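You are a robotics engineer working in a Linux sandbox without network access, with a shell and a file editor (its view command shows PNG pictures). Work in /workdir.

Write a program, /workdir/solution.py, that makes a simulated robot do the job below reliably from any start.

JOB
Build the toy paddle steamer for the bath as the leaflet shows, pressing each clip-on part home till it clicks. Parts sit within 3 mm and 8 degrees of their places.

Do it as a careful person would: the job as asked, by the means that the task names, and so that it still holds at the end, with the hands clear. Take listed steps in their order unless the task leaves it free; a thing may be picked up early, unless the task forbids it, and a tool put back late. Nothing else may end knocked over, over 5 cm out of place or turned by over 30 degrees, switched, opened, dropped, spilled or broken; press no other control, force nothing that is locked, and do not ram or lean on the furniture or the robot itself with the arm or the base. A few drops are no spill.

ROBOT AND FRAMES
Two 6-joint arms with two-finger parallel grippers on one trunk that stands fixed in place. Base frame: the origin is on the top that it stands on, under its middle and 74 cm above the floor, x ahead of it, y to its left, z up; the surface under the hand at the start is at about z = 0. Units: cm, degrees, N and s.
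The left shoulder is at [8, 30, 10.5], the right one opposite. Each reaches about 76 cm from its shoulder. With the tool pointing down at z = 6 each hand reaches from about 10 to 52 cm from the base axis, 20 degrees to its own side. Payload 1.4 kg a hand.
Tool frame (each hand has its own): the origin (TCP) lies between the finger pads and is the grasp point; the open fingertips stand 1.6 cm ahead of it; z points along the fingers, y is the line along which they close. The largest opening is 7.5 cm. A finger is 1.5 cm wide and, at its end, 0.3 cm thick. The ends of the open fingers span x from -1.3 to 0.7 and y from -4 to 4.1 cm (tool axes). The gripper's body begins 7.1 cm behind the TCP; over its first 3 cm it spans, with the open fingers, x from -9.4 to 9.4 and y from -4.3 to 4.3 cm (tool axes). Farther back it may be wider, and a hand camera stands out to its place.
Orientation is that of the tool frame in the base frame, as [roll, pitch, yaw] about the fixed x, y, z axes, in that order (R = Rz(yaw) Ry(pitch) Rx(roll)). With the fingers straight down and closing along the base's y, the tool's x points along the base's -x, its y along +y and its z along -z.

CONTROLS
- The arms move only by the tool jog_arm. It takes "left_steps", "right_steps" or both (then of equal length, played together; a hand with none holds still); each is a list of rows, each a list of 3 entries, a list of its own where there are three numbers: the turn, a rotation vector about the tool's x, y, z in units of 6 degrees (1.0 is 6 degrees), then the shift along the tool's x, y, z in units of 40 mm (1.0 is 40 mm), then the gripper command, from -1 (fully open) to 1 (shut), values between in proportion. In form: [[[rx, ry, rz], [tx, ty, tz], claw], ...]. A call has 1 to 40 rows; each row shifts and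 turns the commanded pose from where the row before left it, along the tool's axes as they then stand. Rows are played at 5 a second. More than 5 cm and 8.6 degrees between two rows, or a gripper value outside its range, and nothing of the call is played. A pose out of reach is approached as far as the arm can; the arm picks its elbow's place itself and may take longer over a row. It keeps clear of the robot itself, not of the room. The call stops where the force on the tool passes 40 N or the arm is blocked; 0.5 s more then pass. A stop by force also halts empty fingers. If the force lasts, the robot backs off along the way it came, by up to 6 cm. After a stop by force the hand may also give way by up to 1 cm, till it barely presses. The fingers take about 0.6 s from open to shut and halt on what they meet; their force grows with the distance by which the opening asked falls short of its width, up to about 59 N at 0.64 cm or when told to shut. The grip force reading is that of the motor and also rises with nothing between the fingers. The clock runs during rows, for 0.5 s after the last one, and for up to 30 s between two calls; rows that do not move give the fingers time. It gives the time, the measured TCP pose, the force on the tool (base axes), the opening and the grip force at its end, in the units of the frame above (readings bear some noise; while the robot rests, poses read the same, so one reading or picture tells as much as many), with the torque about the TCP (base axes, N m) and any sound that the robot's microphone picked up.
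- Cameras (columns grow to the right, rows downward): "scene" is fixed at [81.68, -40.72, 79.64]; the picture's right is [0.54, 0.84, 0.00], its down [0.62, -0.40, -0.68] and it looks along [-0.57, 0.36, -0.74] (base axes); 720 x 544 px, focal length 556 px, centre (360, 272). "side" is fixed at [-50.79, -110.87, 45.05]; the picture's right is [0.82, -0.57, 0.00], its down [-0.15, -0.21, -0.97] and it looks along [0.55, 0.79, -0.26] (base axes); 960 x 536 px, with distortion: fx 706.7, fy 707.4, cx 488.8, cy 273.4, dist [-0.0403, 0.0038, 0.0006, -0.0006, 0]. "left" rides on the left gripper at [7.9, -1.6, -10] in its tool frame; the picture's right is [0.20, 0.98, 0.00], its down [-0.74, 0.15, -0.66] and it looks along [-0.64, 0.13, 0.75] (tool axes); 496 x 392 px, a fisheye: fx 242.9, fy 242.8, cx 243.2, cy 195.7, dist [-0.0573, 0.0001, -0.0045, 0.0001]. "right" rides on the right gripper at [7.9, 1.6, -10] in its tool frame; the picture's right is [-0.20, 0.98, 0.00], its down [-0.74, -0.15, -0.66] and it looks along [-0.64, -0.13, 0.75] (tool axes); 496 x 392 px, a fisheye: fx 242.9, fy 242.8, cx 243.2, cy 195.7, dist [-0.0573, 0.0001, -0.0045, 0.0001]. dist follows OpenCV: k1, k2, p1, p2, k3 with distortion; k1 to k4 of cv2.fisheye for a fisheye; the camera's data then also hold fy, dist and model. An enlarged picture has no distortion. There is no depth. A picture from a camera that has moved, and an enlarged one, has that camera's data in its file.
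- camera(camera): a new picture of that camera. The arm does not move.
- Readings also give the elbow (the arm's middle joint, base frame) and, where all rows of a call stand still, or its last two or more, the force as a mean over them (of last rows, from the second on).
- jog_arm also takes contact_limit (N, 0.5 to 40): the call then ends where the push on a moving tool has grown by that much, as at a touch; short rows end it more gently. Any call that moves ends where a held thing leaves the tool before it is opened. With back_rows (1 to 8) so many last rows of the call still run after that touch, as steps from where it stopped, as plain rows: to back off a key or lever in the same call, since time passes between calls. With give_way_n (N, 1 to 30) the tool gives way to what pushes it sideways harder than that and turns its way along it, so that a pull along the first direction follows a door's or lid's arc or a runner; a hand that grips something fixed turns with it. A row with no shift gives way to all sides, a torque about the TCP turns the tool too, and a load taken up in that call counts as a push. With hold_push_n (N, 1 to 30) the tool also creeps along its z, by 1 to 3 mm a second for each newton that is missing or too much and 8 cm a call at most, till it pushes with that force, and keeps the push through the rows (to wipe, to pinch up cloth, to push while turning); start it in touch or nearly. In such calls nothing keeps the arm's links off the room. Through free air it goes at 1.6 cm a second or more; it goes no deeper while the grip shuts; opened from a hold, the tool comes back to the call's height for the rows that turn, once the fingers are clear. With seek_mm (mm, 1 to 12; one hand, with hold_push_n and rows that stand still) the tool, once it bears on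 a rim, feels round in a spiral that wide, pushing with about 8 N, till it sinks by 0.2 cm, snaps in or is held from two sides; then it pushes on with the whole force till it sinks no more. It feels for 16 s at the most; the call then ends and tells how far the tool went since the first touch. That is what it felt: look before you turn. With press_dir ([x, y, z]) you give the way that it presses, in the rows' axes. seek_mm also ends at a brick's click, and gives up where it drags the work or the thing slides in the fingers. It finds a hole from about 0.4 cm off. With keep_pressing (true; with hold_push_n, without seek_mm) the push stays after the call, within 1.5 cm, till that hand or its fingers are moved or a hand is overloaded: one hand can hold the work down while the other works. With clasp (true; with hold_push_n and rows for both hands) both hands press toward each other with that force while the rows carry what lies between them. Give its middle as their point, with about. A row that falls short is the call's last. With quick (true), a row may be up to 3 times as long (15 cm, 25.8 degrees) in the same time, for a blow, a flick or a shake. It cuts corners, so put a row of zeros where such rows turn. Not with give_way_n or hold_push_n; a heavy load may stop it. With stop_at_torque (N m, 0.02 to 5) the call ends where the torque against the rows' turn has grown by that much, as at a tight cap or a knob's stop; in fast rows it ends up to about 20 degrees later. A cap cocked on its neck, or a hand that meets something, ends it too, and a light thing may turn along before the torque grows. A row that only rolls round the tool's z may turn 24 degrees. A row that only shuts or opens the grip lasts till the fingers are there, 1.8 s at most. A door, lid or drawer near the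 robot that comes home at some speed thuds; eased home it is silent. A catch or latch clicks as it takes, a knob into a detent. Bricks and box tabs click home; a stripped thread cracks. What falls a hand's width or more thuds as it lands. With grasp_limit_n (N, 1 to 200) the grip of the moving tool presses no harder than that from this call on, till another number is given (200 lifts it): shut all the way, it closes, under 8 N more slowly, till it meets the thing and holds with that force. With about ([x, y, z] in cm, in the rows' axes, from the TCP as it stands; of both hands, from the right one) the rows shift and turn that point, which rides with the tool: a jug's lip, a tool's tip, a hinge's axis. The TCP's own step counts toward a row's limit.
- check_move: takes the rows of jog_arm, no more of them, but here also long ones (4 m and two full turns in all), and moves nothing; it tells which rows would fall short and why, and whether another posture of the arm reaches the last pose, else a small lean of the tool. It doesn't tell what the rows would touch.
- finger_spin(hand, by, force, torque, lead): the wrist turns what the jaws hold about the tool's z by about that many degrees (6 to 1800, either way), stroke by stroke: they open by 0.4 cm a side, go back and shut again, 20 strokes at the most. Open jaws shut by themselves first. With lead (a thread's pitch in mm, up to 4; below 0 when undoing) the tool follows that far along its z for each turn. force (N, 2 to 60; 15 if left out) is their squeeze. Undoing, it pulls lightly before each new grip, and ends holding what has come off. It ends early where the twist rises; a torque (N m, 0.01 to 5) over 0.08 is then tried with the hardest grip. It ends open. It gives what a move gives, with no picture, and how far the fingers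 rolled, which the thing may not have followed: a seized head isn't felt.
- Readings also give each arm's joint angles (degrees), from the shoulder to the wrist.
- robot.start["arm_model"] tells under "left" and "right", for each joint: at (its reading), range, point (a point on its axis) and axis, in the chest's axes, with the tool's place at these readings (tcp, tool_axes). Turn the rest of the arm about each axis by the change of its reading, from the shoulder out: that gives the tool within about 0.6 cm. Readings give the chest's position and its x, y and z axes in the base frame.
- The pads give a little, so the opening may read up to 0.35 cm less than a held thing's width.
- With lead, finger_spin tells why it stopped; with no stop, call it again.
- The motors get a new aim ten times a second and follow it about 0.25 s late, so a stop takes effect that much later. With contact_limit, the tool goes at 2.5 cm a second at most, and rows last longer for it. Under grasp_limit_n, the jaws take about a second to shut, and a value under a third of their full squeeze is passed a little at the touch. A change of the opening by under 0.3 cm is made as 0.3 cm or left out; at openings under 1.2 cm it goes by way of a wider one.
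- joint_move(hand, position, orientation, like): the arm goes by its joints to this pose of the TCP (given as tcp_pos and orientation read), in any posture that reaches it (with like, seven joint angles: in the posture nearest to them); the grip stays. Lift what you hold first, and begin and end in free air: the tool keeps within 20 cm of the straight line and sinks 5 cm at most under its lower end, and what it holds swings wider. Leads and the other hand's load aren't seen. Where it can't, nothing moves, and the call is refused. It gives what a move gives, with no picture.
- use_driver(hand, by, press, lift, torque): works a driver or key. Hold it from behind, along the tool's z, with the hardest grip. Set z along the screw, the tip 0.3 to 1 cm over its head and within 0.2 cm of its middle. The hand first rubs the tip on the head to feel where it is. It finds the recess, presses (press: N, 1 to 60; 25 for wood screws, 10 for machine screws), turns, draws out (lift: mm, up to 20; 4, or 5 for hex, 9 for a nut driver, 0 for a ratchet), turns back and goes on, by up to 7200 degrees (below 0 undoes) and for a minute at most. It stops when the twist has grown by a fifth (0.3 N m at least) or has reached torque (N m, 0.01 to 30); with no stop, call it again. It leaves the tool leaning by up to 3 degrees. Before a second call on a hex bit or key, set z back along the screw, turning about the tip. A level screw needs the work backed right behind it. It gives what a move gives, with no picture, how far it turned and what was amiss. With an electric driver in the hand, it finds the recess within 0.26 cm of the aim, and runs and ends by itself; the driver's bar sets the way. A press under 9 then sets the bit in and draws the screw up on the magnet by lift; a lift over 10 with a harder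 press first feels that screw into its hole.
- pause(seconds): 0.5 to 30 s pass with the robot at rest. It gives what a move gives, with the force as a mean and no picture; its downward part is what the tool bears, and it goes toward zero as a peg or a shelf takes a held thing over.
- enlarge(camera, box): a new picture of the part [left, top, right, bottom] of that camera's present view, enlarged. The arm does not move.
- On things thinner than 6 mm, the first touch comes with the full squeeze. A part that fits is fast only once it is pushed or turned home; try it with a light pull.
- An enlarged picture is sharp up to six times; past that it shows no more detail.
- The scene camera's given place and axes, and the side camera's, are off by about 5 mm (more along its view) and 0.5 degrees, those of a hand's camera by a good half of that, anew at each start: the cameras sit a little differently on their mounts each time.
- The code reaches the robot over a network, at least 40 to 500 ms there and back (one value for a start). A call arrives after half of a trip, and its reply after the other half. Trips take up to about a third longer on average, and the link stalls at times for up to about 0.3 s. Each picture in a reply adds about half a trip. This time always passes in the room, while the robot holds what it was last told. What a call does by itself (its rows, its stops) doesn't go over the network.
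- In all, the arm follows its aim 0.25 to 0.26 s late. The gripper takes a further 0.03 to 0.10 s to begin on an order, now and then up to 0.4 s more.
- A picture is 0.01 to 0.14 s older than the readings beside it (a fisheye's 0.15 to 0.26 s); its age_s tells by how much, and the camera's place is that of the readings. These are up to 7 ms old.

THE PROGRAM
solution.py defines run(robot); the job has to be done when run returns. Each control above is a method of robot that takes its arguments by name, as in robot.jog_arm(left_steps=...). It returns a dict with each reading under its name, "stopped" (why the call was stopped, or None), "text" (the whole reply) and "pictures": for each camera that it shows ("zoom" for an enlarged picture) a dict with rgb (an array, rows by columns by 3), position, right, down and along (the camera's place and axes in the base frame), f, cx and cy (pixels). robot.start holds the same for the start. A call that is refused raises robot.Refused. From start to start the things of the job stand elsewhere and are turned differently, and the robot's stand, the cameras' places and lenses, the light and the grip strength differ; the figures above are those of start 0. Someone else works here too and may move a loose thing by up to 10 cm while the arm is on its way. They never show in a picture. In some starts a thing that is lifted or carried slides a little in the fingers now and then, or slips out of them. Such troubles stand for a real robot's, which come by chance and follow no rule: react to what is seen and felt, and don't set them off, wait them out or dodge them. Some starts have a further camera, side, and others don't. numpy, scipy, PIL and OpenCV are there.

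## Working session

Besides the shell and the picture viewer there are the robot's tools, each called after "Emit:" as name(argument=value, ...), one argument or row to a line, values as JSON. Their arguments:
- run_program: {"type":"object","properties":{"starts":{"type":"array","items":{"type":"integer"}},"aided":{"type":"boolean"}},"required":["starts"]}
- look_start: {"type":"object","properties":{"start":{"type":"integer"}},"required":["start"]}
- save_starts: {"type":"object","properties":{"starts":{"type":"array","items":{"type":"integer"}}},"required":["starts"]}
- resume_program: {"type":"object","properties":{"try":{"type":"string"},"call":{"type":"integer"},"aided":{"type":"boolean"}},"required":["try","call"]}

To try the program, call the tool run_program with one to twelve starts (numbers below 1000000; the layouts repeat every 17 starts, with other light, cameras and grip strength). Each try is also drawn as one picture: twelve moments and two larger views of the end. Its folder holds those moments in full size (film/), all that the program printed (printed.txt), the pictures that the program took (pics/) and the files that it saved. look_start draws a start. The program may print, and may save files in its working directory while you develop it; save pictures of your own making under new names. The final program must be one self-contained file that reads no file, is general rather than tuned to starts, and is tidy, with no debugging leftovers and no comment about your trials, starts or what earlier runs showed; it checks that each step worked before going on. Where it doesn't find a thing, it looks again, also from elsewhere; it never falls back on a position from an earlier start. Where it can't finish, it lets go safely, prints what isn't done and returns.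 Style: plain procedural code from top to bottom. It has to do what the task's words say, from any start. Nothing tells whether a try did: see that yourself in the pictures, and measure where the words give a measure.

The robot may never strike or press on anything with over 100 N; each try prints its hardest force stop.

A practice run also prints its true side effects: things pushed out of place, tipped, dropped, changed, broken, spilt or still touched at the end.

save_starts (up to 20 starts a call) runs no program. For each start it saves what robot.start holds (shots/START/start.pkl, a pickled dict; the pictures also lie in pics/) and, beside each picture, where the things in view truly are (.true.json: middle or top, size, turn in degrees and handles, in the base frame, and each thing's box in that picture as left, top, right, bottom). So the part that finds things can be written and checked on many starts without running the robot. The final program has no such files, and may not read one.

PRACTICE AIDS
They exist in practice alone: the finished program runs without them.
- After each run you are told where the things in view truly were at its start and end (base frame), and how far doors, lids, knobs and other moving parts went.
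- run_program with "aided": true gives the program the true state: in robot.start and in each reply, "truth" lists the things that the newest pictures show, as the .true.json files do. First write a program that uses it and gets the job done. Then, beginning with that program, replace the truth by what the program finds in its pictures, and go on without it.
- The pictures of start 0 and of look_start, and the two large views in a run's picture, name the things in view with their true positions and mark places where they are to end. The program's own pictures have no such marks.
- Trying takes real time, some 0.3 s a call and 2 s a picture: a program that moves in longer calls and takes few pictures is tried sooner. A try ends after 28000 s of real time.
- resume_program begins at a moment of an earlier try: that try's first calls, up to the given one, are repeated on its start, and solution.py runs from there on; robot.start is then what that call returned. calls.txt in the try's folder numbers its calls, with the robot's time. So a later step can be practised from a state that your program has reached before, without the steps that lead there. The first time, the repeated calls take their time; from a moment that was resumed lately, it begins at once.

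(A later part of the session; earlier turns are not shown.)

```bash
cd /workdir && cat p/25_parts.py p/60_grasp.py p/63_close.py
```

```text
SHAPES = {name: mesh(solids) for name, solids in dict(
    hull=hull_shape(), deck=deck_shape(), motor=motor_shape(), ballast=ballast_shape(), shaft=shaft_shape(),
    mast=mast_shape(), lantern=lantern_shape(), barrel=barrel_shape(), knob=knob_shape(), cabin=cabin_shape(),
    guard=guard_shape(), wheelhouse=wheelhouse_shape(), funnel=funnel_shape(), ring=ring_shape(), roof=roof_shape(),
    basket=basket_shape(), flag=flag_shape(), board=board_shape()).items()}
FINGERS = {1: mesh(finger_shape()), -1: mesh(mirrored(*finger_shape())[3:])}
PALM = mesh([box(-9.6, 2.0, -4.4, 4.4, -9, -5.9, "hand")])
ROUND = ("mast", "lantern", "barrel", "funnel", "ring", "roof", "basket")
HERE = np.eye(4)
UP = np.array([0, 0, 1.0])
BOARD_TOP = 0.9

# The leaflet's steps in their order: the part, what takes it, its seat in the boat's frame,
# and how far above the seat it comes free.
LEAFLET = [dict(zip(("kind", "onto", "seat", "entry"), step)) for step in (
    ("motor", "hull", (-6.9, 0, 0.5), 0.62), ("ballast", "hull", (3.5, 0, 0.5), 0.62),
    ("shaft", "hull", (-0.5, 0, 3.05), 1.1),
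    ("deck", "hull", (0, 0, 3.96), 1.84),
    ("mast", "hull", (9.5, 0, 4.36), 1.19), ("lantern", "hull", (-10.9, 0, 4.36), 1.19),
    ("barrel", "deck", (6.98, 0, 4.36), 0.5), ("knob", "motor", (-6.9, 0, 4.6), 1.2),
    ("cabin", "deck", (0.4, 0, 4.36), 1.16),
    ("guard", "deck", (-0.5, 5.5, 4.36), 0.69), ("guard", "deck", (-0.5, -5.5, 4.36), 0.69),
    ("wheelhouse", "cabin", (3.5, 0, 7.34), 0.7),
    ("funnel", "cabin", (0.1, 0, 7.34), 1.02), ("funnel", "cabin", (-2.9, 0, 7.34), 1.02),
    ("ring", "guard", (-0.5, 5.5, 6.44), 0.9), ("ring", "guard", (-0.5, -5.5, 6.44), 0.9),
    ("roof", "wheelhouse", (3.5, 0, 9.72), 0.61),
    ("basket", "mast", (9.5, 0, 9.86), 3.69), ("flag", "mast", (9.5, 0, 12.35), 1.2))]


# ---------------------------------------------------------------- choosing how to take and turn a part

# Where a part may be pinched: the point, the turn about z of the closing line from y, and the width there.
BITES = dict(
    motor=[((0, 0, z), turn, width) for z in (1.6, 2.3) for turn, width in ((0, 2.8), (90, 3.2))],
    ballast=[((0, 0, 1.19), 0, 2.58)],
    shaft=[((0, 0, 0), 90, 1.7)],
    deck=[((0.4, 0, 1.0), 0, 3.93)],
    mast=[((0, 0, 4.5), 0, 1.19), ((0, 0, 7.0), 0, 0.69)],
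    lantern=[((0, 0, 2.6), 0, 1.7), ((0, 0, 1.4), 0, 1.37)],
    barrel=[((0, 0, 1.29), 0, 1.7), ((0, 0, 1.75), 0, 1.7)],
    knob=[((0, 0, 2.15), 0, 0.55), ((0, 0, 2.09), 90, 2.8), ((0, 0, 0.75), 90, 1.2), ((0, 0, 0.75), 0, 1.2)],
    cabin=[((x, 0, 1.9), 0, 4.9) for x in (-1.5, 0, 1.5)],
    guard=[((0, 0, 1.1), 0, 2.3), ((0, 0, 2.6), 90, 0.88), ((0, 0, 2.6), 0, 0.88)],
    wheelhouse=[((0, 0, 1.3), 0, 3.38), ((0, 0, 1.3), 90, 2.58)],
    funnel=[((0, 0, 2.3), 0, 2.05), ((0, 0, 3.4), 0, 2.09)],
    ring=[((0, 0, 0.39), 0, 2.59)],
    roof=[((0, 0, 0.42), 0, 3.58)],
    basket=[((0, 0, 0.9), 0, 2.28)],
    flag=[((0, 0, 1.1), turn, 1.39) for turn in (0, 30, -30, 45, -45, 60, -60)])

# Points of the finger's pad in the tool's x and z, and how far each lies from the pad's edge.
PADS = ((0, 0.65, 0.62), (0, 1.0, 0.33), (0.28, 1.0, 0.33), (-0.55, 1.0, 0.33), (0.42, 1.14, 0.19), (-0.05, 1.14, 0.19),
        (-0.62, 1.14, 0.19))
ROOM_TO_TAKE, ROOM_TO_LEAVE = 1.0, 0.6
HOVER, RUN_UP = 0.35, 1.2


@cache
def grasps(kind):
    """The tool's poses in the part's frame, the width that each holds, and a price for being less sure."""
    found = []
    for point, turn, width in BITES[kind]:
        for half in (0,) if kind in ROUND else (0, 180):
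            for a in range(0, 360, 5):
                R = rz(turn + half) @ ry(a)
                found += [(pose(R, point - R @ (x, 0, z)), width, 0.22 / inset + 0.15 / width) for x, z, inset in PADS]
    return tuple(np.array(column) for column in zip(*found))


@cache
def twins(kind):
    """The moves of a part in its own frame that make no difference to it."""
    turns = SYMMETRIES[kind]
    if kind in ROUND:
        turns = [R @ rz(a) for R in turns for a in range(0, 360, 15)]
    middle = SHAPES[kind]["middle"] * (0, 0, 1)
    return np.array([pose(R, middle - R @ middle) for R in turns])


def levelled(kind, T):
    """T, with a part that spins freely spun so that a line to close along is level."""
    if kind == "shaft":
        return T @ pose(ry(np.degrees(np.arctan2(T[2, 0], T[2, 2]))))
    if kind in ROUND:
        return T @ pose(rz(np.degrees(np.arctan2(T[2, 1], T[2, 0]))))
    return T


def hand_prices(arm, field, tools, openings, lift):
    """The price of having the hand at each pose and of lifting it from there; infinite where it can't be done."""
    q, prices = posture(arm, tools), np.full(len(tools), np.inf)
    k = np.flatnonzero(leeway(q) > 1)
    free = np.minimum(leeway(q[k]), leeway(posture(arm, shift(0, 0, lift) @ tools[k])))
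    fits = (free > 1) & (hand_clearance(field, tools[k], openings[k], HAND[:16]) > 0.04)
    k, free = k[fits], free[fits]
    gap = np.minimum(hand_clearance(field, tools[k], openings[k]), arm_clearance(field, frames_of(arm, q[k])))
    k, free, gap = k[gap > 0.04], free[gap > 0.04], gap[gap > 0.04]
    far = np.maximum(norm(tools[k, :2, 3] - arm["shoulder"][:2, 3]) - 40, 0)
    prices[k] = 0.06 / gap + 2.5 / (free + 2) + 0.004 * far ** 2 + 0.4 * (1 + tools[k, 2, 2])
    return prices


def seating_prices(arm, tools, point):
    """What is added where a part is to be seated at the point: for a low view, and for a push that bends the wrist."""
    sight = unit(point - (tools @ mount(arm))[:, :3, 3])
    lever = jacobian(arm, np.tile(point, (len(tools), 1)), posture(arm, tools))[:, 2, 3:]
    return 2.5 * (1 + sight[:, 2]) ** 2 + (lever ** 2).sum(1) / 200


def grip_prices(world, field, kind, poses, step=None):
    """For poses of a part that differ only in place and heading: the price of each grasp with each hand.

    With a step, the poses are on its seat. Gives the prices and the twins that they hold for, by pose, hand and grasp.
    """
    G, width, price = grasps(kind)
    lift, spare = (step["entry"] + HOVER + RUN_UP, ROOM_TO_LEAVE) if step else (2.0, ROOM_TO_TAKE)
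    T = (poses[0] @ twins(kind))[:, None] @ G
    twin, g = np.nonzero((T[..., 2, 2] < -0.2) & (np.abs(T[..., 2, 1]) < 0.6))
    T = T[twin, g]
    floor = apply(poses[0], SHAPES[kind]["V"])[:, 2].min()
    own = hand_clearance(own_field(kind, poses[0], -99 if step or len(poses) == 1 else floor), T, width[g] + ROOM_TO_TAKE)
    twin, g, T, own = (a[own > 0.03] for a in (twin, g, T, own))
    base = price[g] * (1.5 if step else 1) + (T[:, 2, 1] / 0.45) ** 2 + 0.02 / own
    prices, best = np.full((len(poses), 2, len(G)), np.inf, np.float32), np.zeros((len(poses), 2, len(G)), np.int8)
    for s, P in enumerate(poses):
        tools = P @ inv(poses[0]) @ T
        for h, arm in enumerate(world["arms"].values()):
            total = base + hand_prices(arm, field, tools, width[g] + spare, lift)
            order = np.flatnonzero(total < np.inf)
            if step:
                total[order] += seating_prices(arm, tools[order], P[:3, 3])
            order = order[np.argsort(-total[order])]
            prices[s, h, g[order]], best[s, h, g[order]] = total[order], twin[order]
    return prices, best


# The directions in a part's frame that point up when it lies on its side.
LYING = dict(knob=[(0, 1, -0.225)], flag=[(0.225, 1, 0), (0.225, -1, 0)], lantern=[(1, 0, 0.065)],
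             wheelhouse=[(0, 1, 0), (1, 0, 0)], cabin=[(0, 1, 0), (0, -1, 0)], guard=[(0, 1, 0)], motor=[(0, 1, 0)],
             shaft=[], deck=[], ring=[])


def rests(kind):
    """The ways in which a part can stand or lie on a flat top at z = 0: upright first."""
    V, middle = SHAPES[kind]["V"], SHAPES[kind]["middle"] * (0, 0, 1)
    turns = [turn_between(unit(up), UP) for up in [UP] + LYING.get(kind, [(1, 0, 0)])]
    return [levelled(kind, pose(R, -np.r_[(R @ middle)[:2], (V @ R[2]).min()])) for R in turns]


def free_spots(world, field, kind, shunned, number=9):
    """Flat, empty places on the board or the table where a part can be set down, spread well apart and from a point."""
    ring = RINGS[min(np.searchsorted(RINGS * CELL, SHAPES[kind]["radius"] + 1.2), len(RINGS) - 1)]
    high = field["layers"][..., list(RINGS).index(ring)]
    low = cv2.erode(world["ground"], np.ones((2 * ring + 1, 2 * ring + 1), np.uint8))
    tall = cv2.distanceTransform((field["layers"][..., 0] < 1.8).astype(np.uint8), cv2.DIST_L2, 3) * CELL
    i, j = (5 * a for a in np.nonzero(((high - low < 0.02) & (high < 1))[::5, ::5]))
    spots = np.c_[CORNER + CELL * (np.c_[i, j] + 0.5), high[i, j]]
    reach = np.array([norm(spots[:, :2] - arm["shoulder"][:2, 3]) for arm in world["arms"].values()]).min(0)
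    worth = np.minimum(tall[i, j], 7) - 0.25 * np.abs(reach - 34) + 2 * spots[:, 2]
    worth[(spots[:, 0] < 12) | (spots[:, 0] > 52) | (np.abs(apply(inv(world["boat"]), spots)[:, 0]) > 37)] = -99
    worth[tall[i, j] < SHAPES[kind]["radius"] + 1] = -99
    if shunned is not None:
        worth[norm(spots - shunned) < 12] = -99
    chosen = []
    while len(chosen) < number and len(worth) and worth.max() > -50:
        chosen.append(spots[worth.argmax()])
        worth[norm(spots - chosen[-1]) < 8] = -99
    return chosen


def stopovers(world, field, part, step, aside):
    """Yields groups of poses in which a part may be let go on its way, each with the step if they are on its pin."""
    kind = part["kind"]
    full = 360 // min(len(SYMMETRIES[kind]), 2)
    if kind in ("knob", "flag") and not aside:
        yield [seat_of(world, step) @ pose(rz(a)) for a in range(15, full, 15)], step
    spots = free_spots(world, field, kind, middle_of(kind, part["T"]) if aside else None)
    for k, rest in enumerate(rests(kind) if spots else ()):
        headings = range(0, 360, 20) if k else (0, 7) if kind in ROUND else range(0, full, 20)
        yield [pose(rz(a), spot) @ rest for spot in spots for a in headings], None


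def plan_move(world, part, step, aside=False):
    """The first move of the cheapest way to get a part to its seat, with stopovers where they help; or nothing.

    With aside, the part is only to be put out of the way, ready for its step.
    """
    kind, field = part["kind"], room(world, part)
    ends, steps, start = [seat_of(world, step)], [step], levelled(kind, part["T"])
    (take,), (taken,) = grip_prices(world, field, kind, [start])
    prices, placed = grip_prices(world, room(world, part, step) if aside else field, kind, ends, step)
    take, first = take + part["failed"], prices + (np.inf if aside else 0)
    if np.isinf(take.min()):
        return None
    for poses, on_pin in stopovers(world, field, part, step, aside):
        if (take + first).min() < (5 if len(ends) == 1 else 11):
            break
        ends, steps = ends + poses, steps + [on_pin] * len(poses)
        prices, placed = (np.concatenate(both) for both in
                          zip((prices, placed), grip_prices(world, field, kind, poses, on_pin)))
        first = np.concatenate([prices[:1], prices[1:] + np.inf])
        for _ in range(3):
            first[1:] = prices[1:] + 0.5 + (prices[1:] + first.min(0)).min((1, 2), keepdims=True)
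        first[0] += np.inf if aside else 0
    total = take + first
    s, h, g = np.unravel_index(total.argmin(), total.shape)
    if np.isinf(total[s, h, g]):
        return None
    note("plan", kind, "take %.2f (best %.2f) put %.2f total %.2f (seat best %.2f)" % (take[h, g], take.min(), prices[s, h, g], total[s, h, g], prices[0].min()), "h", h, "g", g // 504, g // 7 % 72 * 5, g % 7, "end", s, len(ends), ends[s][:3, 3], ends[s][2, 2])  #DEV
    return dict(part=part, arm=list(world["arms"].values())[h], grasp=grasps(kind)[0][g], width=grasps(kind)[1][g],
                start=start @ twins(kind)[taken[h, g]], end=ends[s] @ twins(kind)[placed[s, h, g]],
                step=steps[s], last=s == 0, price=total[s, h, g], arms=list(world["arms"].values()))


def seat_of(world, step):
    """The pose in which the step's part is home."""
    return world["boat"] @ shift(*step["seat"])


def take_price(world, part, field):
    return grip_prices(world, field, part["kind"], [levelled(part["kind"], part["T"])])[0].min()
# ---------------------------------------------------------------- seeing parts from close by

def black_end_found(view, result, prior, others):
    """A funnel's outline is nearly the same either way round: this is the fit whose colours match."""
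    shape = SHAPES["funnel"]
    T = result["T"] @ pose(rx(180), 2 * shape["middle"])
    if colour_match(view, shape, T, others)[0] < colour_match(view, shape, result["T"], others)[0] + 0.1:
        return result
    note("FUNNEL FLIPPED")  #DEV
    return fit([view], [(shape, HERE)], T, prior, 0.15, others, count=500)


def refit(view, kind, T, prior, reach, others, turn=180):
    """Fits a part that is expected at T; if need be, also further afield and turned by up to turn. Gives the fit, or nothing."""
    shape, point = SHAPES[kind], middle_of(kind, T)
    start = shift(*slide(view, [(shape, T)], others, reach)) @ T
    results = [fit([view], [(shape, HERE)], S, prior, r, others, mean=T) for S, r in ((T, 0.5 * reach), (start, 0.2))]
    result = max(results, key=lambda r: r["support"])
    if result["support"] < 0.6:
        looks = (T @ twins(kind))[:, :3, :3].reshape(-1, 9)
        found = search(view, kind, point, 1 + 1.5 * reach,
                       lambda R: (R.reshape(-1, 9) @ looks.T).max(1) > 0.99 + 2 * np.cos(np.radians(turn)), others, 0.7)
        if found["score"] > GOOD and found["support"] > result["support"] + 0.05 and alike(kind, found["T"], T, 9, turn + 1):
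            result = found
    if result["points"] > 30:
        result = fit([view], [(shape, HERE)], result["T"], prior * 0.5, 0.06, others, count=500, rounds=2)
        result["T"] = nearest_twin(kind, result["T"], T)
    if kind == "funnel":
        result = black_end_found(view, result, prior, others)
    note("refit", kind, "support %.2f n %d" % (result["support"], result["points"]),  #DEV
         np.degrees(difference(result["T"], T, shape["middle"])[:3]), difference(result["T"], T, shape["middle"])[3:])  #DEV
    show("refit_" + kind, view, [(shape, result["T"])], others)  #DEV
    return result if result["support"] > 0.45 and result["points"] > 30 else None


def lose(part, T):
    """Forgets the pose of a part that isn't where it was thought to be, at T."""
    note("LOST", part["kind"])  #DEV
    part.update(T=None, seated=False, fast=False, last=middle_of(part["kind"], T), failed=0)


def look_at(world, arm, part, reach):
    """Renews the pose of a loose part from where the hand is, or forgets it. Tells whether it was seen."""
    kind, others = part["kind"], jaws(arm) + bodies(world, part)
    view = hand_view(arm, middle_of(kind, part["T"]), SHAPES[kind]["radius"] + 2 * reach + 0.5)
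    keep("at_" + kind, view, others, kind=kind, expected=part["T"], tool=tool(arm), reach=reach, boat=world["boat"])  #DEV
    free = refit(view, kind, part["T"], spread(5, (reach, reach, 0.3)), reach, others)
    if free:
        resting = rested(world, view, kind, free, others) or free
        deeper = middle_of(kind, free["T"]) - middle_of(kind, resting["T"])
        trust = 1 if resting["support"] > free["support"] + 0.02 else 0.7 * np.exp(-(norm(deeper) / 0.7) ** 4)
        part["T"] = shift(*deeper * (1 - trust)) @ resting["T"]
    elif shown(view, kind, part["T"], others) > 0.4:
        lose(part, part["T"])
    return bool(free)


def look_round(world, arm, point, without):
    """Takes the hand's bearings, and renews the poses of the loose parts next to the point that are in plain view."""
    view = hand_view(arm, point, 40)
    locate(world, arm, view, landmarks_of(world), point)
    for part in loose_parts(world):
        kind = part["kind"]
        if (part is not without and norm(apply(part["T"], skin(kind)[:200]) - point).min() < SHAPES[without["kind"]]["radius"] + 3
                and shown(view, kind, part["T"], jaws(arm) + bodies(world, part)) > 0.75):
            look_at(world, arm, part, 0.8)


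def look_in_hand(world, arm):
    """Renews the pose of the held part in the hand. Tells whether it was seen there.

    Unless the part has slid, its distance from the camera is a blend of what is seen and of how it was taken.
    """
    part, T = arm["held"], tool(arm)
    kind, axes = part["kind"], np.kron(np.eye(2), T[:3, :3])
    expected = T @ part["grip"]
    view, others = hand_view(arm, middle_of(kind, expected), SHAPES[kind]["radius"] + 1.5), jaws(arm)[:3] + bodies(world)
    keep("hand_" + kind, view, others, kind=kind, expected=expected, tool=T, gap=arm["gap"], bite=part["bite"], hand=arm["hand"])  #DEV
    prior = axes @ spread((0.2, 3, 0.2), (0.1, 0.04, 0.1)) @ axes.T
    result = arm["gap"] > 0.2 and refit(view, kind, expected, prior, 0.4, others, 35 if kind == "ballast" else 100)
    if result:
        off, sight = apply(T, part["taken"]) - middle_of(kind, result["T"]), unit(middle_of(kind, expected) - view["T"][:3, 3])
        trust = np.exp(-(norm(np.cross(off, sight)) / 0.25) ** 4 - (off @ sight / 0.5) ** 4)
        back = sight * (off @ sight) * trust * (0.65 if kind in ("ballast", "motor") else 0.4)
        part["grip"] = inv(T) @ shift(*back) @ result["T"]
    return bool(result)


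def settled(world, arm, view, part):
    """The pose that a seated part has within its play."""
    kind = part["kind"]
    prior = spread((1.5, 1.5, 0.1) if kind == "mast" else (0.3, 0.3, 1), (0.07, 0.07, 0.03))
    result = fit([view], [(SHAPES[kind], HERE)], part["T"], prior, 0.15, jaws(arm) + bodies(world, part), np.zeros(3),
                 count=600, rounds=2)
    note("   settled", kind, "%.2f n %d" % (result["support"], result["points"]), np.degrees(difference(result["T"], part["T"], np.zeros(3))[:3]), difference(result["T"], part["T"], np.zeros(3))[3:])  #DEV
    return result["T"] if result["support"] > 0.45 else part["T"]


def look_at_boat(world, arm, base, point, radius, loaded=False):
    """Gives the move by which a seated part, the base, is seen off its nominal pose.

    The hand takes its bearings from the picture, unless it is loaded and bends; then the bend is part of the move.
    """
    view, move = hand_view(arm, point, radius), HERE
    marks = landmarks_of(world) if radius > 12 else boat_marks(world)
    if loaded or not locate(world, arm, view, marks, point):
        for reach in (0.5, 0.1):
            result = fit([view], marks, move, spread(1, 0.4), reach, hiding(world, arm, marks), point, HERE, 600, 2)
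            move = result["T"] if result["support"] > 0.3 else move
        note("   boat support %.2f" % result["support"], np.degrees(difference(move, HERE, point)[:3]), difference(move, HERE, point)[3:])  #DEV
        show("loaded", view, [(s, move @ T) for s, T in marks], hiding(world, arm, marks))  #DEV
        view["T"] = inv(move) @ view["T"]
    return move @ settled(world, arm, view, base) @ inv(base["T"])


def right_side_up(world, part):
    """The ballast is nearly a cube: a look square onto its upper face tells which way its short side lies."""
    shape, top = SHAPES["ballast"], part["T"][:3, np.abs(part["T"][2, :3]).argmax()]
    arm = view_from_above(world, middle_of("ballast", part["T"]), 2, facing=top * np.sign(top[2]))
    if look_at(world, arm, part, 0.8):
        view, others = hand_view(arm, middle_of("ballast", part["T"]), 3), jaws(arm) + bodies(world, part)
        turned = [part["T"] @ pose(R, shape["middle"] - R @ shape["middle"]) for R in (rx(0), rx(90), ry(90))]
        results = [fit([view], [(shape, HERE)], T, spread((0.7, 0.7, 5), 0.5), 0.3, others, count=500, rounds=4) for T in turned]
        note("   ballast sides", [(round(float(r["support"]), 2), round(float(r["T"][2, 2]), 2)) for r in results], unit(view["T"][:3, 3] - part["T"][:3, 3]))  #DEV
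        part["T"] = turned[np.argmax([result["support"] for result in results])]
        look_at(world, arm, part, 0.3)
```

```bash
cd /workdir && cat p/65_hold.py p/70_seat.py
```

```text
# ---------------------------------------------------------------- taking a part and setting it down

# The joints' stiffness in N cm for each radian, and turns that take up the play of those that a descent leaves alone.
STIFFNESS = np.array([28000, 28000, 25000, 930, 930, 930])
PLAY = np.array([0.7, 0, 0, 0, -1.3, 1.3])


def come_down(arm, goal, opening=None):
    """Brings the tool down onto a pose nearby with the play of each joint taken up the same way every time."""
    q = posture(arm, goal) + arm["lag"]
    high = raised(arm, q, RUN_UP)
    if jog(arm, [high + PLAY, high + PLAY, high, *np.linspace(high, q, 5)[1:]], opening, cm=1.5, degrees=4):
        arm["lag"] += np.clip(arm["aim"] - arm["q"] - arm["lag"], -3, 3) * (0.6 if arm["lag"].any() else 1)


def bear(arm, goal, point=None, push=None, cm=0.3):
    """Commands the tool to a pose, and beyond it so far that it pushes on a point with this force."""
    q = posture(arm, goal)
    give = 0 if push is None else np.degrees(jacobian(arm, point, q).T @ push / STIFFNESS)
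    return jog(arm, [q + arm["lag"] + give], cm=cm, degrees=5 * cm, rest=0)


def feel_down(arm, goal, lowest, step=0.3):
    """Lowers the tool toward a pose, to this height above it at most. Tells whether it came to bear on something."""
    free, height = [min(arm["force"][2], 3), 1], tool(arm)[2, 3] - goal[2, 3]
    while height > lowest + 0.02:
        height = max(height - step, lowest)
        arrived = bear(arm, shift(0, 0, height) @ goal)
        off = tool(arm)[:3, 3] - goal[:3, 3]
        note("      down %.2f" % height, off, arm["force"])  #DEV
        if not arrived or arm["force"][2] > np.mean(free) + 3 or off[2] > height + 0.45:
            return True
        free.append(arm["force"][2])
    return False


def rise_by(arm, height):
    """Lifts the tool straight up."""
    steps = int(np.ceil(height / 1.5))
    return jog(arm, [raised(arm, arm["aim"], height * (k + 1) / steps) for k in range(steps)], cm=1.5, rest=0)


def clear_height(kind, T, hand):
    """How far the hand has to rise from its pose till the fingertips are above the part."""
    return np.clip(apply(T, SHAPES[kind]["V"])[:, 2].max() - apply(hand, HAND[:8, :3])[:, 2].min(), 0.6, 5) + 0.4


def roomy(field, hand, width, least):
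    """An opening that leaves room round a part of this width: generous, unless the fingers would then touch something."""
    openings = np.minimum(width + np.linspace(2.2, least, 5), WIDEST)
    gaps = hand_clearance(field, np.array([hand] * 5), openings)
    return openings[np.argmax(np.minimum(gaps, 0.5) + 0.25 * (openings - width))]


def distrust(move):
    """Makes the grasps like this move's dearer."""
    part, G = move["part"], grasps(move["part"]["kind"])[0]
    like = np.exp(((G[:, :3, :3] * move["grasp"][:3, :3]).sum((1, 2)) - 3) / 0.1)
    part["failed"] = part["failed"] + np.outer([2 if arm is move["arm"] else 1 for arm in move["arms"]], like)


def reach_for(world, move):
    """Brings the open fingers round a part, guided by the camera. Gives the part's pose, or nothing if that fails."""
    part, arm, width = move["part"], move["arm"], move["width"]
    kind, planned, goal = part["kind"], part["T"], move["start"] @ move["grasp"]
    over = clear_height(kind, planned, goal)
    make_way(world, arm)
    if not travel(world, arm, raised(arm, posture(arm, goal), over + 2.0), width + 2.5):
        return distrust(move)
    arm["lag"] = np.zeros(6)
    look_round(world, arm, middle_of(kind, planned), part)
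    field = room(world, part)
    for k in range(5):
        seen = look_at(world, arm, part, 0.3 if k else 0.8)
        if part["T"] is None or not alike(kind, part["T"], planned, 1.0, 10):
            return None
        goal = nearest_twin(kind, part["T"], move["start"]) @ move["grasp"]
        opening = roomy(field, goal, width, ROOM_TO_TAKE)
        gap = hand_clearance(field, goal[None], np.array([opening]))[0]
        above = tool(arm, raised(arm, posture(arm, goal), over))
        off = norm(difference(tool(arm), above, np.zeros(3))[3:5])
        note("   off", difference(tool(arm), above, np.zeros(3))[3:], "gap %.2f" % gap, "spare %.1f" % (opening - width), seen)  #DEV
        if k and off < 0.1 + 0.08 * (opening - width) + 0.15 * max(k - 2, 0) and gap > -0.2:
            break
        if k == 4 or gap < -0.2 or leeway(posture(arm, goal)) < -0.5:
            return distrust(move)
        come_down(arm, above, opening)
    if over > 1.2:
        jog(arm, [raised(arm, posture(arm, goal), h) + arm["lag"] for h in np.linspace(over, 0.8, 4)[1:]], cm=0.6, rest=0)
    if feel_down(arm, goal, 0, 0.45) and tool(arm)[2, 3] > goal[2, 3] + 0.55:
        note("BLOCKED on the way down")  #DEV
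        rise_by(arm, over + 1)
        look_at(world, arm, part, 0.8)
        return distrust(move)
    if tool(arm)[2, 3] > goal[2, 3] + 0.1 and arm["force"][2] < 4:
        bear(arm, shift(0, 0, goal[2, 3] - tool(arm)[2, 3]) @ goal)
    note("at grasp", difference(tool(arm), goal, np.zeros(3))[3:], arm["force"])  #DEV
    return goal @ inv(move["grasp"])


def take(world, move):
    """Picks a part up as planned. Tells whether it is in the hand; if not, its pose is renewed or forgotten."""
    part, arm, width, bite = move["part"], move["arm"], move["width"], move["grasp"]
    T = reach_for(world, move)
    if T is None:
        return False
    grip = inv(tool(arm)) @ T
    jog(arm, [], width - 0.25, rest=2)
    jog(arm, [], 0, rest=2)
    note("closed", "gap %.2f width %.2f" % (arm["gap"], width), arm["reply"][arm["hand"] + "_gripper_force"], arm["force"])  #DEV
    point, line = apply(grip, bite[:3, 3]), grip[:3, :3] @ bite[:3, 1]
    grip = nudge(grip, np.r_[rotvec(turn_between(line, [0, np.sign(line[1]), 0])), 0, -point[1], 0], point)
    part.update(T=None, grip=grip, taken=middle_of(part["kind"], grip), width=width)
    part["bite"] = bite  #DEV
    arm["held"] = part
    if abs(arm["gap"] - width) < 0.5:
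        rise_by(arm, 2.5)
        if still_held(world, arm):
            note("grip off plan", np.degrees(difference(part["grip"], inv(bite), SHAPES[part["kind"]]["middle"])[:3]), difference(part["grip"], inv(bite), SHAPES[part["kind"]]["middle"])[3:])  #DEV
            return True
    else:
        let_go(world, arm)
        look_at(world, arm, part, 0.8)
    distrust(move)
    return False


def dropped(arm):
    """Tells whether the fingers have closed on nothing; the part that they held is then forgotten."""
    part = arm["held"]
    if part and arm["gap"] < 0.4 * part["width"] - 0.05:
        note("DROPPED", part["kind"])  #DEV
        arm["held"] = None
        lose(part, tool(arm) @ part.pop("grip"))
    return arm["held"] is None


def still_held(world, arm):
    """Tells whether the part is in the hand, and renews its pose there."""
    if arm["held"] and look_in_hand(world, arm):
        arm["held"]["width"] = min(arm["held"]["width"], arm["gap"] + 0.35)
    return not dropped(arm)


def let_go(world, arm):
    """Opens the fingers and lifts them off the part."""
    part, field = arm["held"], room(world)
    part["T"], arm["held"] = tool(arm) @ part.pop("grip"), None
    jog(arm, [], roomy(field, tool(arm), max(part["width"], arm["gap"]), ROOM_TO_LEAVE), rest=3)
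    rise_by(arm, clear_height(part["kind"], part["T"], tool(arm)) + 0.8)


def holding(arm, end, height=0):
    """The tool's pose at which the held part is this high above the pose end."""
    return shift(0, 0, height) @ end @ inv(arm["held"]["grip"])


def held_off(arm, end):
    """The turn and the shift by which the held part lies off the pose end."""
    return difference(tool(arm) @ arm["held"]["grip"], end, np.zeros(3))


def suited(world, move, end):
    """The twin of the pose end that suits the grip as it really is, and whether the hand has room there."""
    arm, step, kind = move["arm"], move["step"], move["part"]["kind"]
    ends = end @ twins(kind)
    if kind in ROUND or kind == "shaft":
        spins = [pose(rot(np.radians(a) * np.eye(3)[1 if kind == "shaft" else 2])) for a in range(-14, 15, 2)]
        ends = (ends[:, None] @ np.array(spins)).reshape(-1, 4, 4)
    tools, field = ends @ inv(arm["held"]["grip"]), room(world)
    turn = np.sqrt(np.maximum(3 - (tools[:, :3, :3] * (end @ move["grasp"])[:3, :3]).sum((1, 2)), 0))
    gap = np.minimum(hand_clearance(field, tools, np.full(len(ends), move["width"] + ROOM_TO_LEAVE)), 0.3)
    above = shift(0, 0, step["entry"] + HOVER if step else 1) @ tools
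    free = np.minimum(leeway(posture(arm, tools)), leeway(posture(arm, above)))
    k = np.argmin(turn - 3 * gap - 0.15 * np.minimum(free, 3) + 9 * ((gap < -0.15) | (free < -0.5)))
    note("   suited turn %.2f gap %.2f free %.1f" % (turn[k], gap[k], free[k]))  #DEV
    return ends[k], gap[k] > -0.15 and free[k] > -0.5


def set_down(world, move, end, anyhow=False):
    """Sets the held part down on the table or board, at the pose end. Tells whether the hand is empty."""
    arm, part = move["arm"], move["part"]
    if not travel(world, arm, raised(arm, posture(arm, holding(arm, end)), 2.8)):
        return dropped(arm)
    look_round(world, arm, end[:3, 3], part)
    if not still_held(world, arm):
        return True
    end, fits = suited(world, dict(move, step=None), end)
    if anyhow and not fits:
        end = move["start"] @ move["grasp"] @ part["grip"]
    elif not fits:
        return False
    arm["lag"] = np.zeros(6)
    come_down(arm, holding(arm, end, 1.0))
    if feel_down(arm, holding(arm, end), -1.2, 0.25):
        bear(arm, shift(0, 0, -0.1) @ tool(arm))
    if not dropped(arm):
        let_go(world, arm)
        look_at(world, arm, part, 0.5)
    return True


def put_back(world, move):
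    """Sets the held part down on a free spot in a pose that the hand can give it, or else where it was taken."""
    arm, part, field = move["arm"], move["part"], room(world)
    kind = part["kind"]
    distrust(move)
    if dropped(arm):
        return
    ends = np.array([move["start"]] + [pose(rz(a), spot) @ rest @ twin for spot in free_spots(world, field, kind, None)
                                       for rest in rests(kind) for a in range(0, 360, 30) for twin in twins(kind)])
    prices = hand_prices(arm, field, ends @ inv(part["grip"]), np.full(len(ends), move["width"] + ROOM_TO_LEAVE), 2)
    note("PUT BACK", kind, prices.min())  #DEV
    prices[0] += 9
    for k in np.argsort(prices)[:3]:
        if prices[k] < np.inf and set_down(world, dict(move, grasp=inv(part["grip"])), ends[k]):
            return
    if not set_down(world, move, move["start"] @ move["grasp"] @ part["grip"], True):
        let_go(world, arm)


# ---------------------------------------------------------------- putting a part on the boat

# The parts that clip on: the height of their tops, and the opening of the fingertips that press on them.
CLIPS = dict(mast=(9.19, 0), lantern=(3.9, 0), knob=(2.8, 0), cabin=(2.98, 0), guard=(2.98, 0), wheelhouse=(2.99, 0),
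             funnel=(4.6, 1.45), roof=(1.5, 0), basket=(1.5, 1.75), flag=(2.0, 0))
TIP = np.array([-0.05, 0, FINGER[0, 0]])

# The most that the wrist is asked to bear, in N cm, and how far the arm bends unread, in cm for each N.
WRIST_TORQUE, FLEX = 300, 0.021


def base_of(world, step):
    """The seated part that takes the step's part."""
    seat = seat_of(world, step)[:3, 3]
    return min((part for part in world["parts"] if part["seated"] and part["kind"] == step["onto"]),
               key=lambda part: norm(part["T"][:3, 3] - seat))


def seek(arm):
    """Lets the tool feel round for the hole on whose rim it bears."""
    down = (inv(chain(arm["q"])[6]) @ chain(posture(arm, shift(0, 0, -0.3) @ tool(arm)))[6])[:3, 3]
    before = tool(arm)  #DEV
    jog(arm, [], rest=3, hold_push_n=9, seek_mm=4, press_dir=unit(down).tolist())
    note("   SEEK", (tool(arm) - before)[:3, 3], arm["force"], "tool z", tool(arm)[:3, 2])  #DEV
    arm.update(aim=arm["q"] + arm["lag"], adrift=True)


def next_aim(misses):
    """The offset from a seat that is likeliest to go in, after these offsets didn't."""
    grid = np.stack(np.meshgrid(*[np.linspace(-0.5, 0.5, 41)] * 2), -1).reshape(-1, 2)
    odds = np.exp(-0.5 * (norm(grid) / 0.17) ** 2)
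    for miss in misses:
        odds *= 1 - 0.6 * np.exp(-0.5 * (norm(grid - miss) / 0.1) ** 2)
    return grid[odds.argmax()]


def line_up(world, arm, step, end, aim):
    """Hovers the held part over the pose end, offset by aim. Gives the pose under it, or nothing if it can't get there."""
    kind, entry, seen = step["kind"], step["entry"], shift(*aim) @ end
    point, reach = end[:3, 3] + entry * UP, 0 if kind in ROUND else 0.5 * SHAPES[kind]["radius"]
    for k in range(7):
        come_down(arm, holding(arm, seen, entry + HOVER + 0.4 * (not arm["lag"].any())))
        if dropped(arm):
            return None
        seen = shift(*aim) @ look_at_boat(world, arm, base_of(world, step), point, max(8, SHAPES[kind]["radius"] + 4)) @ end
        off = held_off(arm, seen)
        note("   align", np.degrees(off[:3]), off[3:] - (entry + HOVER) * UP, arm["force"], arm["lag"])  #DEV
        if norm(off[3:5]) + reach * abs(off[2]) < 0.07 + 0.015 * k and off[5] > entry - 0.1:
            break
    return seen if norm(off[3:5]) < 0.5 else None


def press(world, arm, goal, point, forces, snaps):
    """Pushes on a point of the boat ever harder and then to and fro, till there is a snap. Tells whether there was one.

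    The push aims inside the edge of the hull's bottom, so that it doesn't heel the boat over.
    """
    def height():
        return tool(arm)[2, 3] + FLEX * max(arm["force"][2], 0) - goal[2, 3]

    x, y, _ = apply(inv(world["boat"]), point)
    way, first = unit(apply(world["boat"], [x, np.clip(y, -3.8, 3.8), 0]) - point), height()
    pushes, low = [force * way for force in forces], first
    pushes += [pushes[-1] + 2 * rz(a)[0] for a in (0, 180, 90, 270) if forces[-1] > 12]
    for push in pushes:
        if world["snap"] > snaps or low < first - 0.8 or not bear(arm, shift(0, 0, low) @ goal, point, push):
            break
        low = min(low, height() + 0.1)
        note("      press", norm(push), (tool(arm) - goal)[:3, 3], arm["force"], "low %.2f" % (low - first))  #DEV
    bear(arm, shift(0, 0, min(low, height()) - 0.05) @ goal, cm=0.5)
    return world["snap"] > snaps


def press_held(world, arm, end, snaps):
    """Presses the held part down on its seat, as hard as it needs and the wrist allows. Tells whether it snapped."""
    kind, point = arm["held"]["kind"], end[:3, 3]
    most = min(22 if kind in CLIPS else 10, WRIST_TORQUE / norm(jacobian(arm, point)[2, 3:]))
    return press(world, arm, holding(arm, end), point, np.linspace(most, 8, int(most / 4))[::-1], snaps)


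def fit_on(world, move, end):
    """Feeds the held part onto its pin or into its socket, presses it down and lets go. Tells whether it went on.

    A part that is to be taken again is let go just above its seat, lest it clip on.
    """
    arm, part, step = move["arm"], move["part"], move["step"]
    entry, base, radius = step["entry"], base_of(world, step), max(8, SHAPES[part["kind"]]["radius"] + 4)
    lowest, within = -0.8 if move["last"] else 0.4, max(0.55 * entry, entry - 0.35)

    def off_seat():
        look_in_hand(world, arm)
        return held_off(arm, look_at_boat(world, arm, base, end[:3, 3], radius, True) @ end)

    if not travel(world, arm, raised(arm, posture(arm, holding(arm, end)), entry + HOVER + RUN_UP + 0.5)):
        return False
    look_at_boat(world, arm, base, end[:3, 3], 20)
    arm["lag"], bias, misses, snaps = np.zeros(6), np.zeros(3), [], world["snap"]
    while len(misses) < 5 and still_held(world, arm):
        end, fits = suited(world, move, end)
        aim = bias + np.r_[next_aim([miss - bias[:2] for miss in misses]), 0]
        seen = line_up(world, arm, step, end, aim) if fits else None
        if seen is None:
            return False
        if entry < 1.5 or not feel_down(arm, holding(arm, seen), entry - 0.9):
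            feel_down(arm, holding(arm, seen), lowest, 0.3 + 0.1 * (entry > 1.5))
        if dropped(arm):
            return False
        off = off_seat()
        note("   touch", np.degrees(off[:3]), off[3:], "entry", entry, "aim", aim, arm["force"])  #DEV
        if misses and move["last"] and world["snap"] == snaps and off[5] - bias[2] > within:
            seek(arm)
            off = off_seat()
            note("   sought", np.degrees(off[:3]), off[3:], arm["force"])  #DEV
            seen[:2, 3] += held_off(arm, seen)[3:5]
        entered = off[5] - bias[2] < within and (part["kind"] in ROUND or abs(off[2]) < np.radians(4.5))
        if move["last"] and (entered or world["snap"] > snaps):
            part["fast"] = press_held(world, arm, seen, snaps)
            if dropped(arm):
                return False
            entered = part["fast"] or off_seat()[5] - bias[2] < 0.4
            note("   pressed", part["fast"], entered)  #DEV
        if entered:
            let_go(world, arm)
            part["T"] = end
            return True
        if abs(off[5] - entry) < 0.4:
            sight = end[:3, 3] + entry * UP - camera(arm)[:3, 3]
            bias += 0.6 * ((off[5] - entry) * sight / min(sight[2], -0.6 * norm(sight)) - bias)
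        misses.append(off[3:5])
        note("MISS", part["kind"], len(misses), "bias", bias)  #DEV
        bear(arm, holding(arm, seen, entry + HOVER + 0.5), cm=0.6)
    return False


def is_on(world, arm, part, seat):
    """Tells whether the part is seen on its seat; if not, its pose is renewed or forgotten."""
    kind, shape, others = part["kind"], SHAPES[part["kind"]], jaws(arm) + bodies(world, part)
    point = middle_of(kind, seat)
    sure = locate(world, arm, hand_view(arm, point, max(9, shape["radius"] + 4)), boat_marks(world, part), point)
    view = hand_view(arm, point, shape["radius"] + 1.5)
    keep("on_" + kind, view, others, kind=kind, expected=seat, tool=tool(arm))  #DEV
    free = refit(view, kind, seat, spread(4, 0.3), 0.4, others)
    near = max((fit([view], [(shape, HERE)], T, spread((1, 1, 15), (0.02, 0.02, 0.1)), 0.2, others, np.zeros(3), seat, 500)
                for T in [seat] + ([free["T"]] if free else [])), key=lambda r: r["support"])
    off = difference(nearest_twin(kind, near["T"], seat), seat, np.zeros(3))
    colour = colour_match(view, shape, near["T"], others)[0]
    note("IS ON?", kind, "%.2f free %.2f colour %.2f" % (near["support"], free["support"] if free else 0, colour), np.degrees(off[:3]), off[3:], sure, part["fast"])  #DEV
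    plain = near["support"] > free["support"] - 0.12 if free else near["support"] + colour > 0.8
    if part["fast"] or plain and norm(off[3:] / (0.3, 0.3, 0.4)) < (1 if sure else 1.5) and np.degrees(norm(off[:3])) < 7:
        return True
    if free:
        part.update(T=free["T"], seated=False)
    else:
        lose(part, seat)
    return False


def carry(world, move):
    """Makes one planned move of a part, which is marked as seated if that brought it home."""
    part, arm = move["part"], move["arm"]
    part["moves"] += 1
    if not take(world, move):
        return
    end, fits = suited(world, move, move["end"])
    if fits and not move["step"]:
        set_down(world, move, end)
    elif fits and fit_on(world, move, end):
        part["seated"] = is_on(world, arm, part, part["T"]) and move["last"]
    if arm["held"]:
        put_back(world, move)
    if part["T"] is not None and not alike(part["kind"], part["T"], move["start"], 2, 20):
        part["failed"] = 0


def pressing_poses(world, part, point, opening):
    """A few good poses of either hand for pressing on a point of a part with the fingertips, the best first."""
    field, options = room(world, part), []
    for arm in world["arms"].values():
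        outward = np.degrees(np.arctan2(*(point - arm["shoulder"][:3, 3])[1::-1]))
        turns = [rz(outward) @ ry(90 - lean) @ rz(sway) @ rx(roll) @ TOOL[:3, :3]
                 for lean in range(0, 45, 4) for sway in (-10, 0, 10) for roll in range(-105, 106, 15)]
        tools = np.array([pose(R, point - R @ TIP) for R in turns])
        prices = (hand_prices(arm, field, tools, np.full(len(tools), opening), 2) + 2 * seating_prices(arm, tools, point)
                  + (3 + 20 * opening) * tools[:, 2, 1] ** 2)
        options += [(prices[k] + 0.1 * n, arm, tools[k]) for n, k in enumerate(np.argsort(prices)[:12:6])]
    return [option[1:] for option in sorted(options, key=lambda option: option[0]) if option[0] < np.inf]


def press_home(world, part):
    """Presses on a seated part with the fingertips, in one way and then in another, till it snaps or is off its seat."""
    top, opening = CLIPS[part["kind"]]
    point = apply(part["T"], [1.2 * (part["kind"] == "cabin"), 0, top])
    for arm, goal in pressing_poses(world, part, point, opening)[:2]:
        note("press plan", part["kind"], arm["hand"], "tool z", goal[:3, 2], posture(arm, goal))  #DEV
        make_way(world, arm)
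        if not travel(world, arm, raised(arm, posture(arm, goal), 2.5), opening):
            continue
        arm["lag"], snaps = np.zeros(6), world["snap"]
        seen = look_at_boat(world, arm, part, point, 20)
        for k in range(5):
            come_down(arm, shift(0, 0, 0.7) @ seen @ goal)
            seen = look_at_boat(world, arm, part, point, 8)
            off = norm((tool(arm) - seen @ goal)[:2, 3])
            note("   align", (tool(arm) - seen @ goal)[:3, 3])  #DEV
            if off < 0.1 + 0.02 * k:
                break
        if off < 0.3:
            goal = shift(*apply(seen, point) - point) @ goal
            feel_down(arm, goal, -0.7)
            part["fast"] = press(world, arm, goal, apply(goal, TIP), (12, 16, 20, 24, 28, 31), snaps)
        rise_by(arm, 2.5)
        if not is_on(world, arm, part, part["T"]) or part["fast"]:
            return
```

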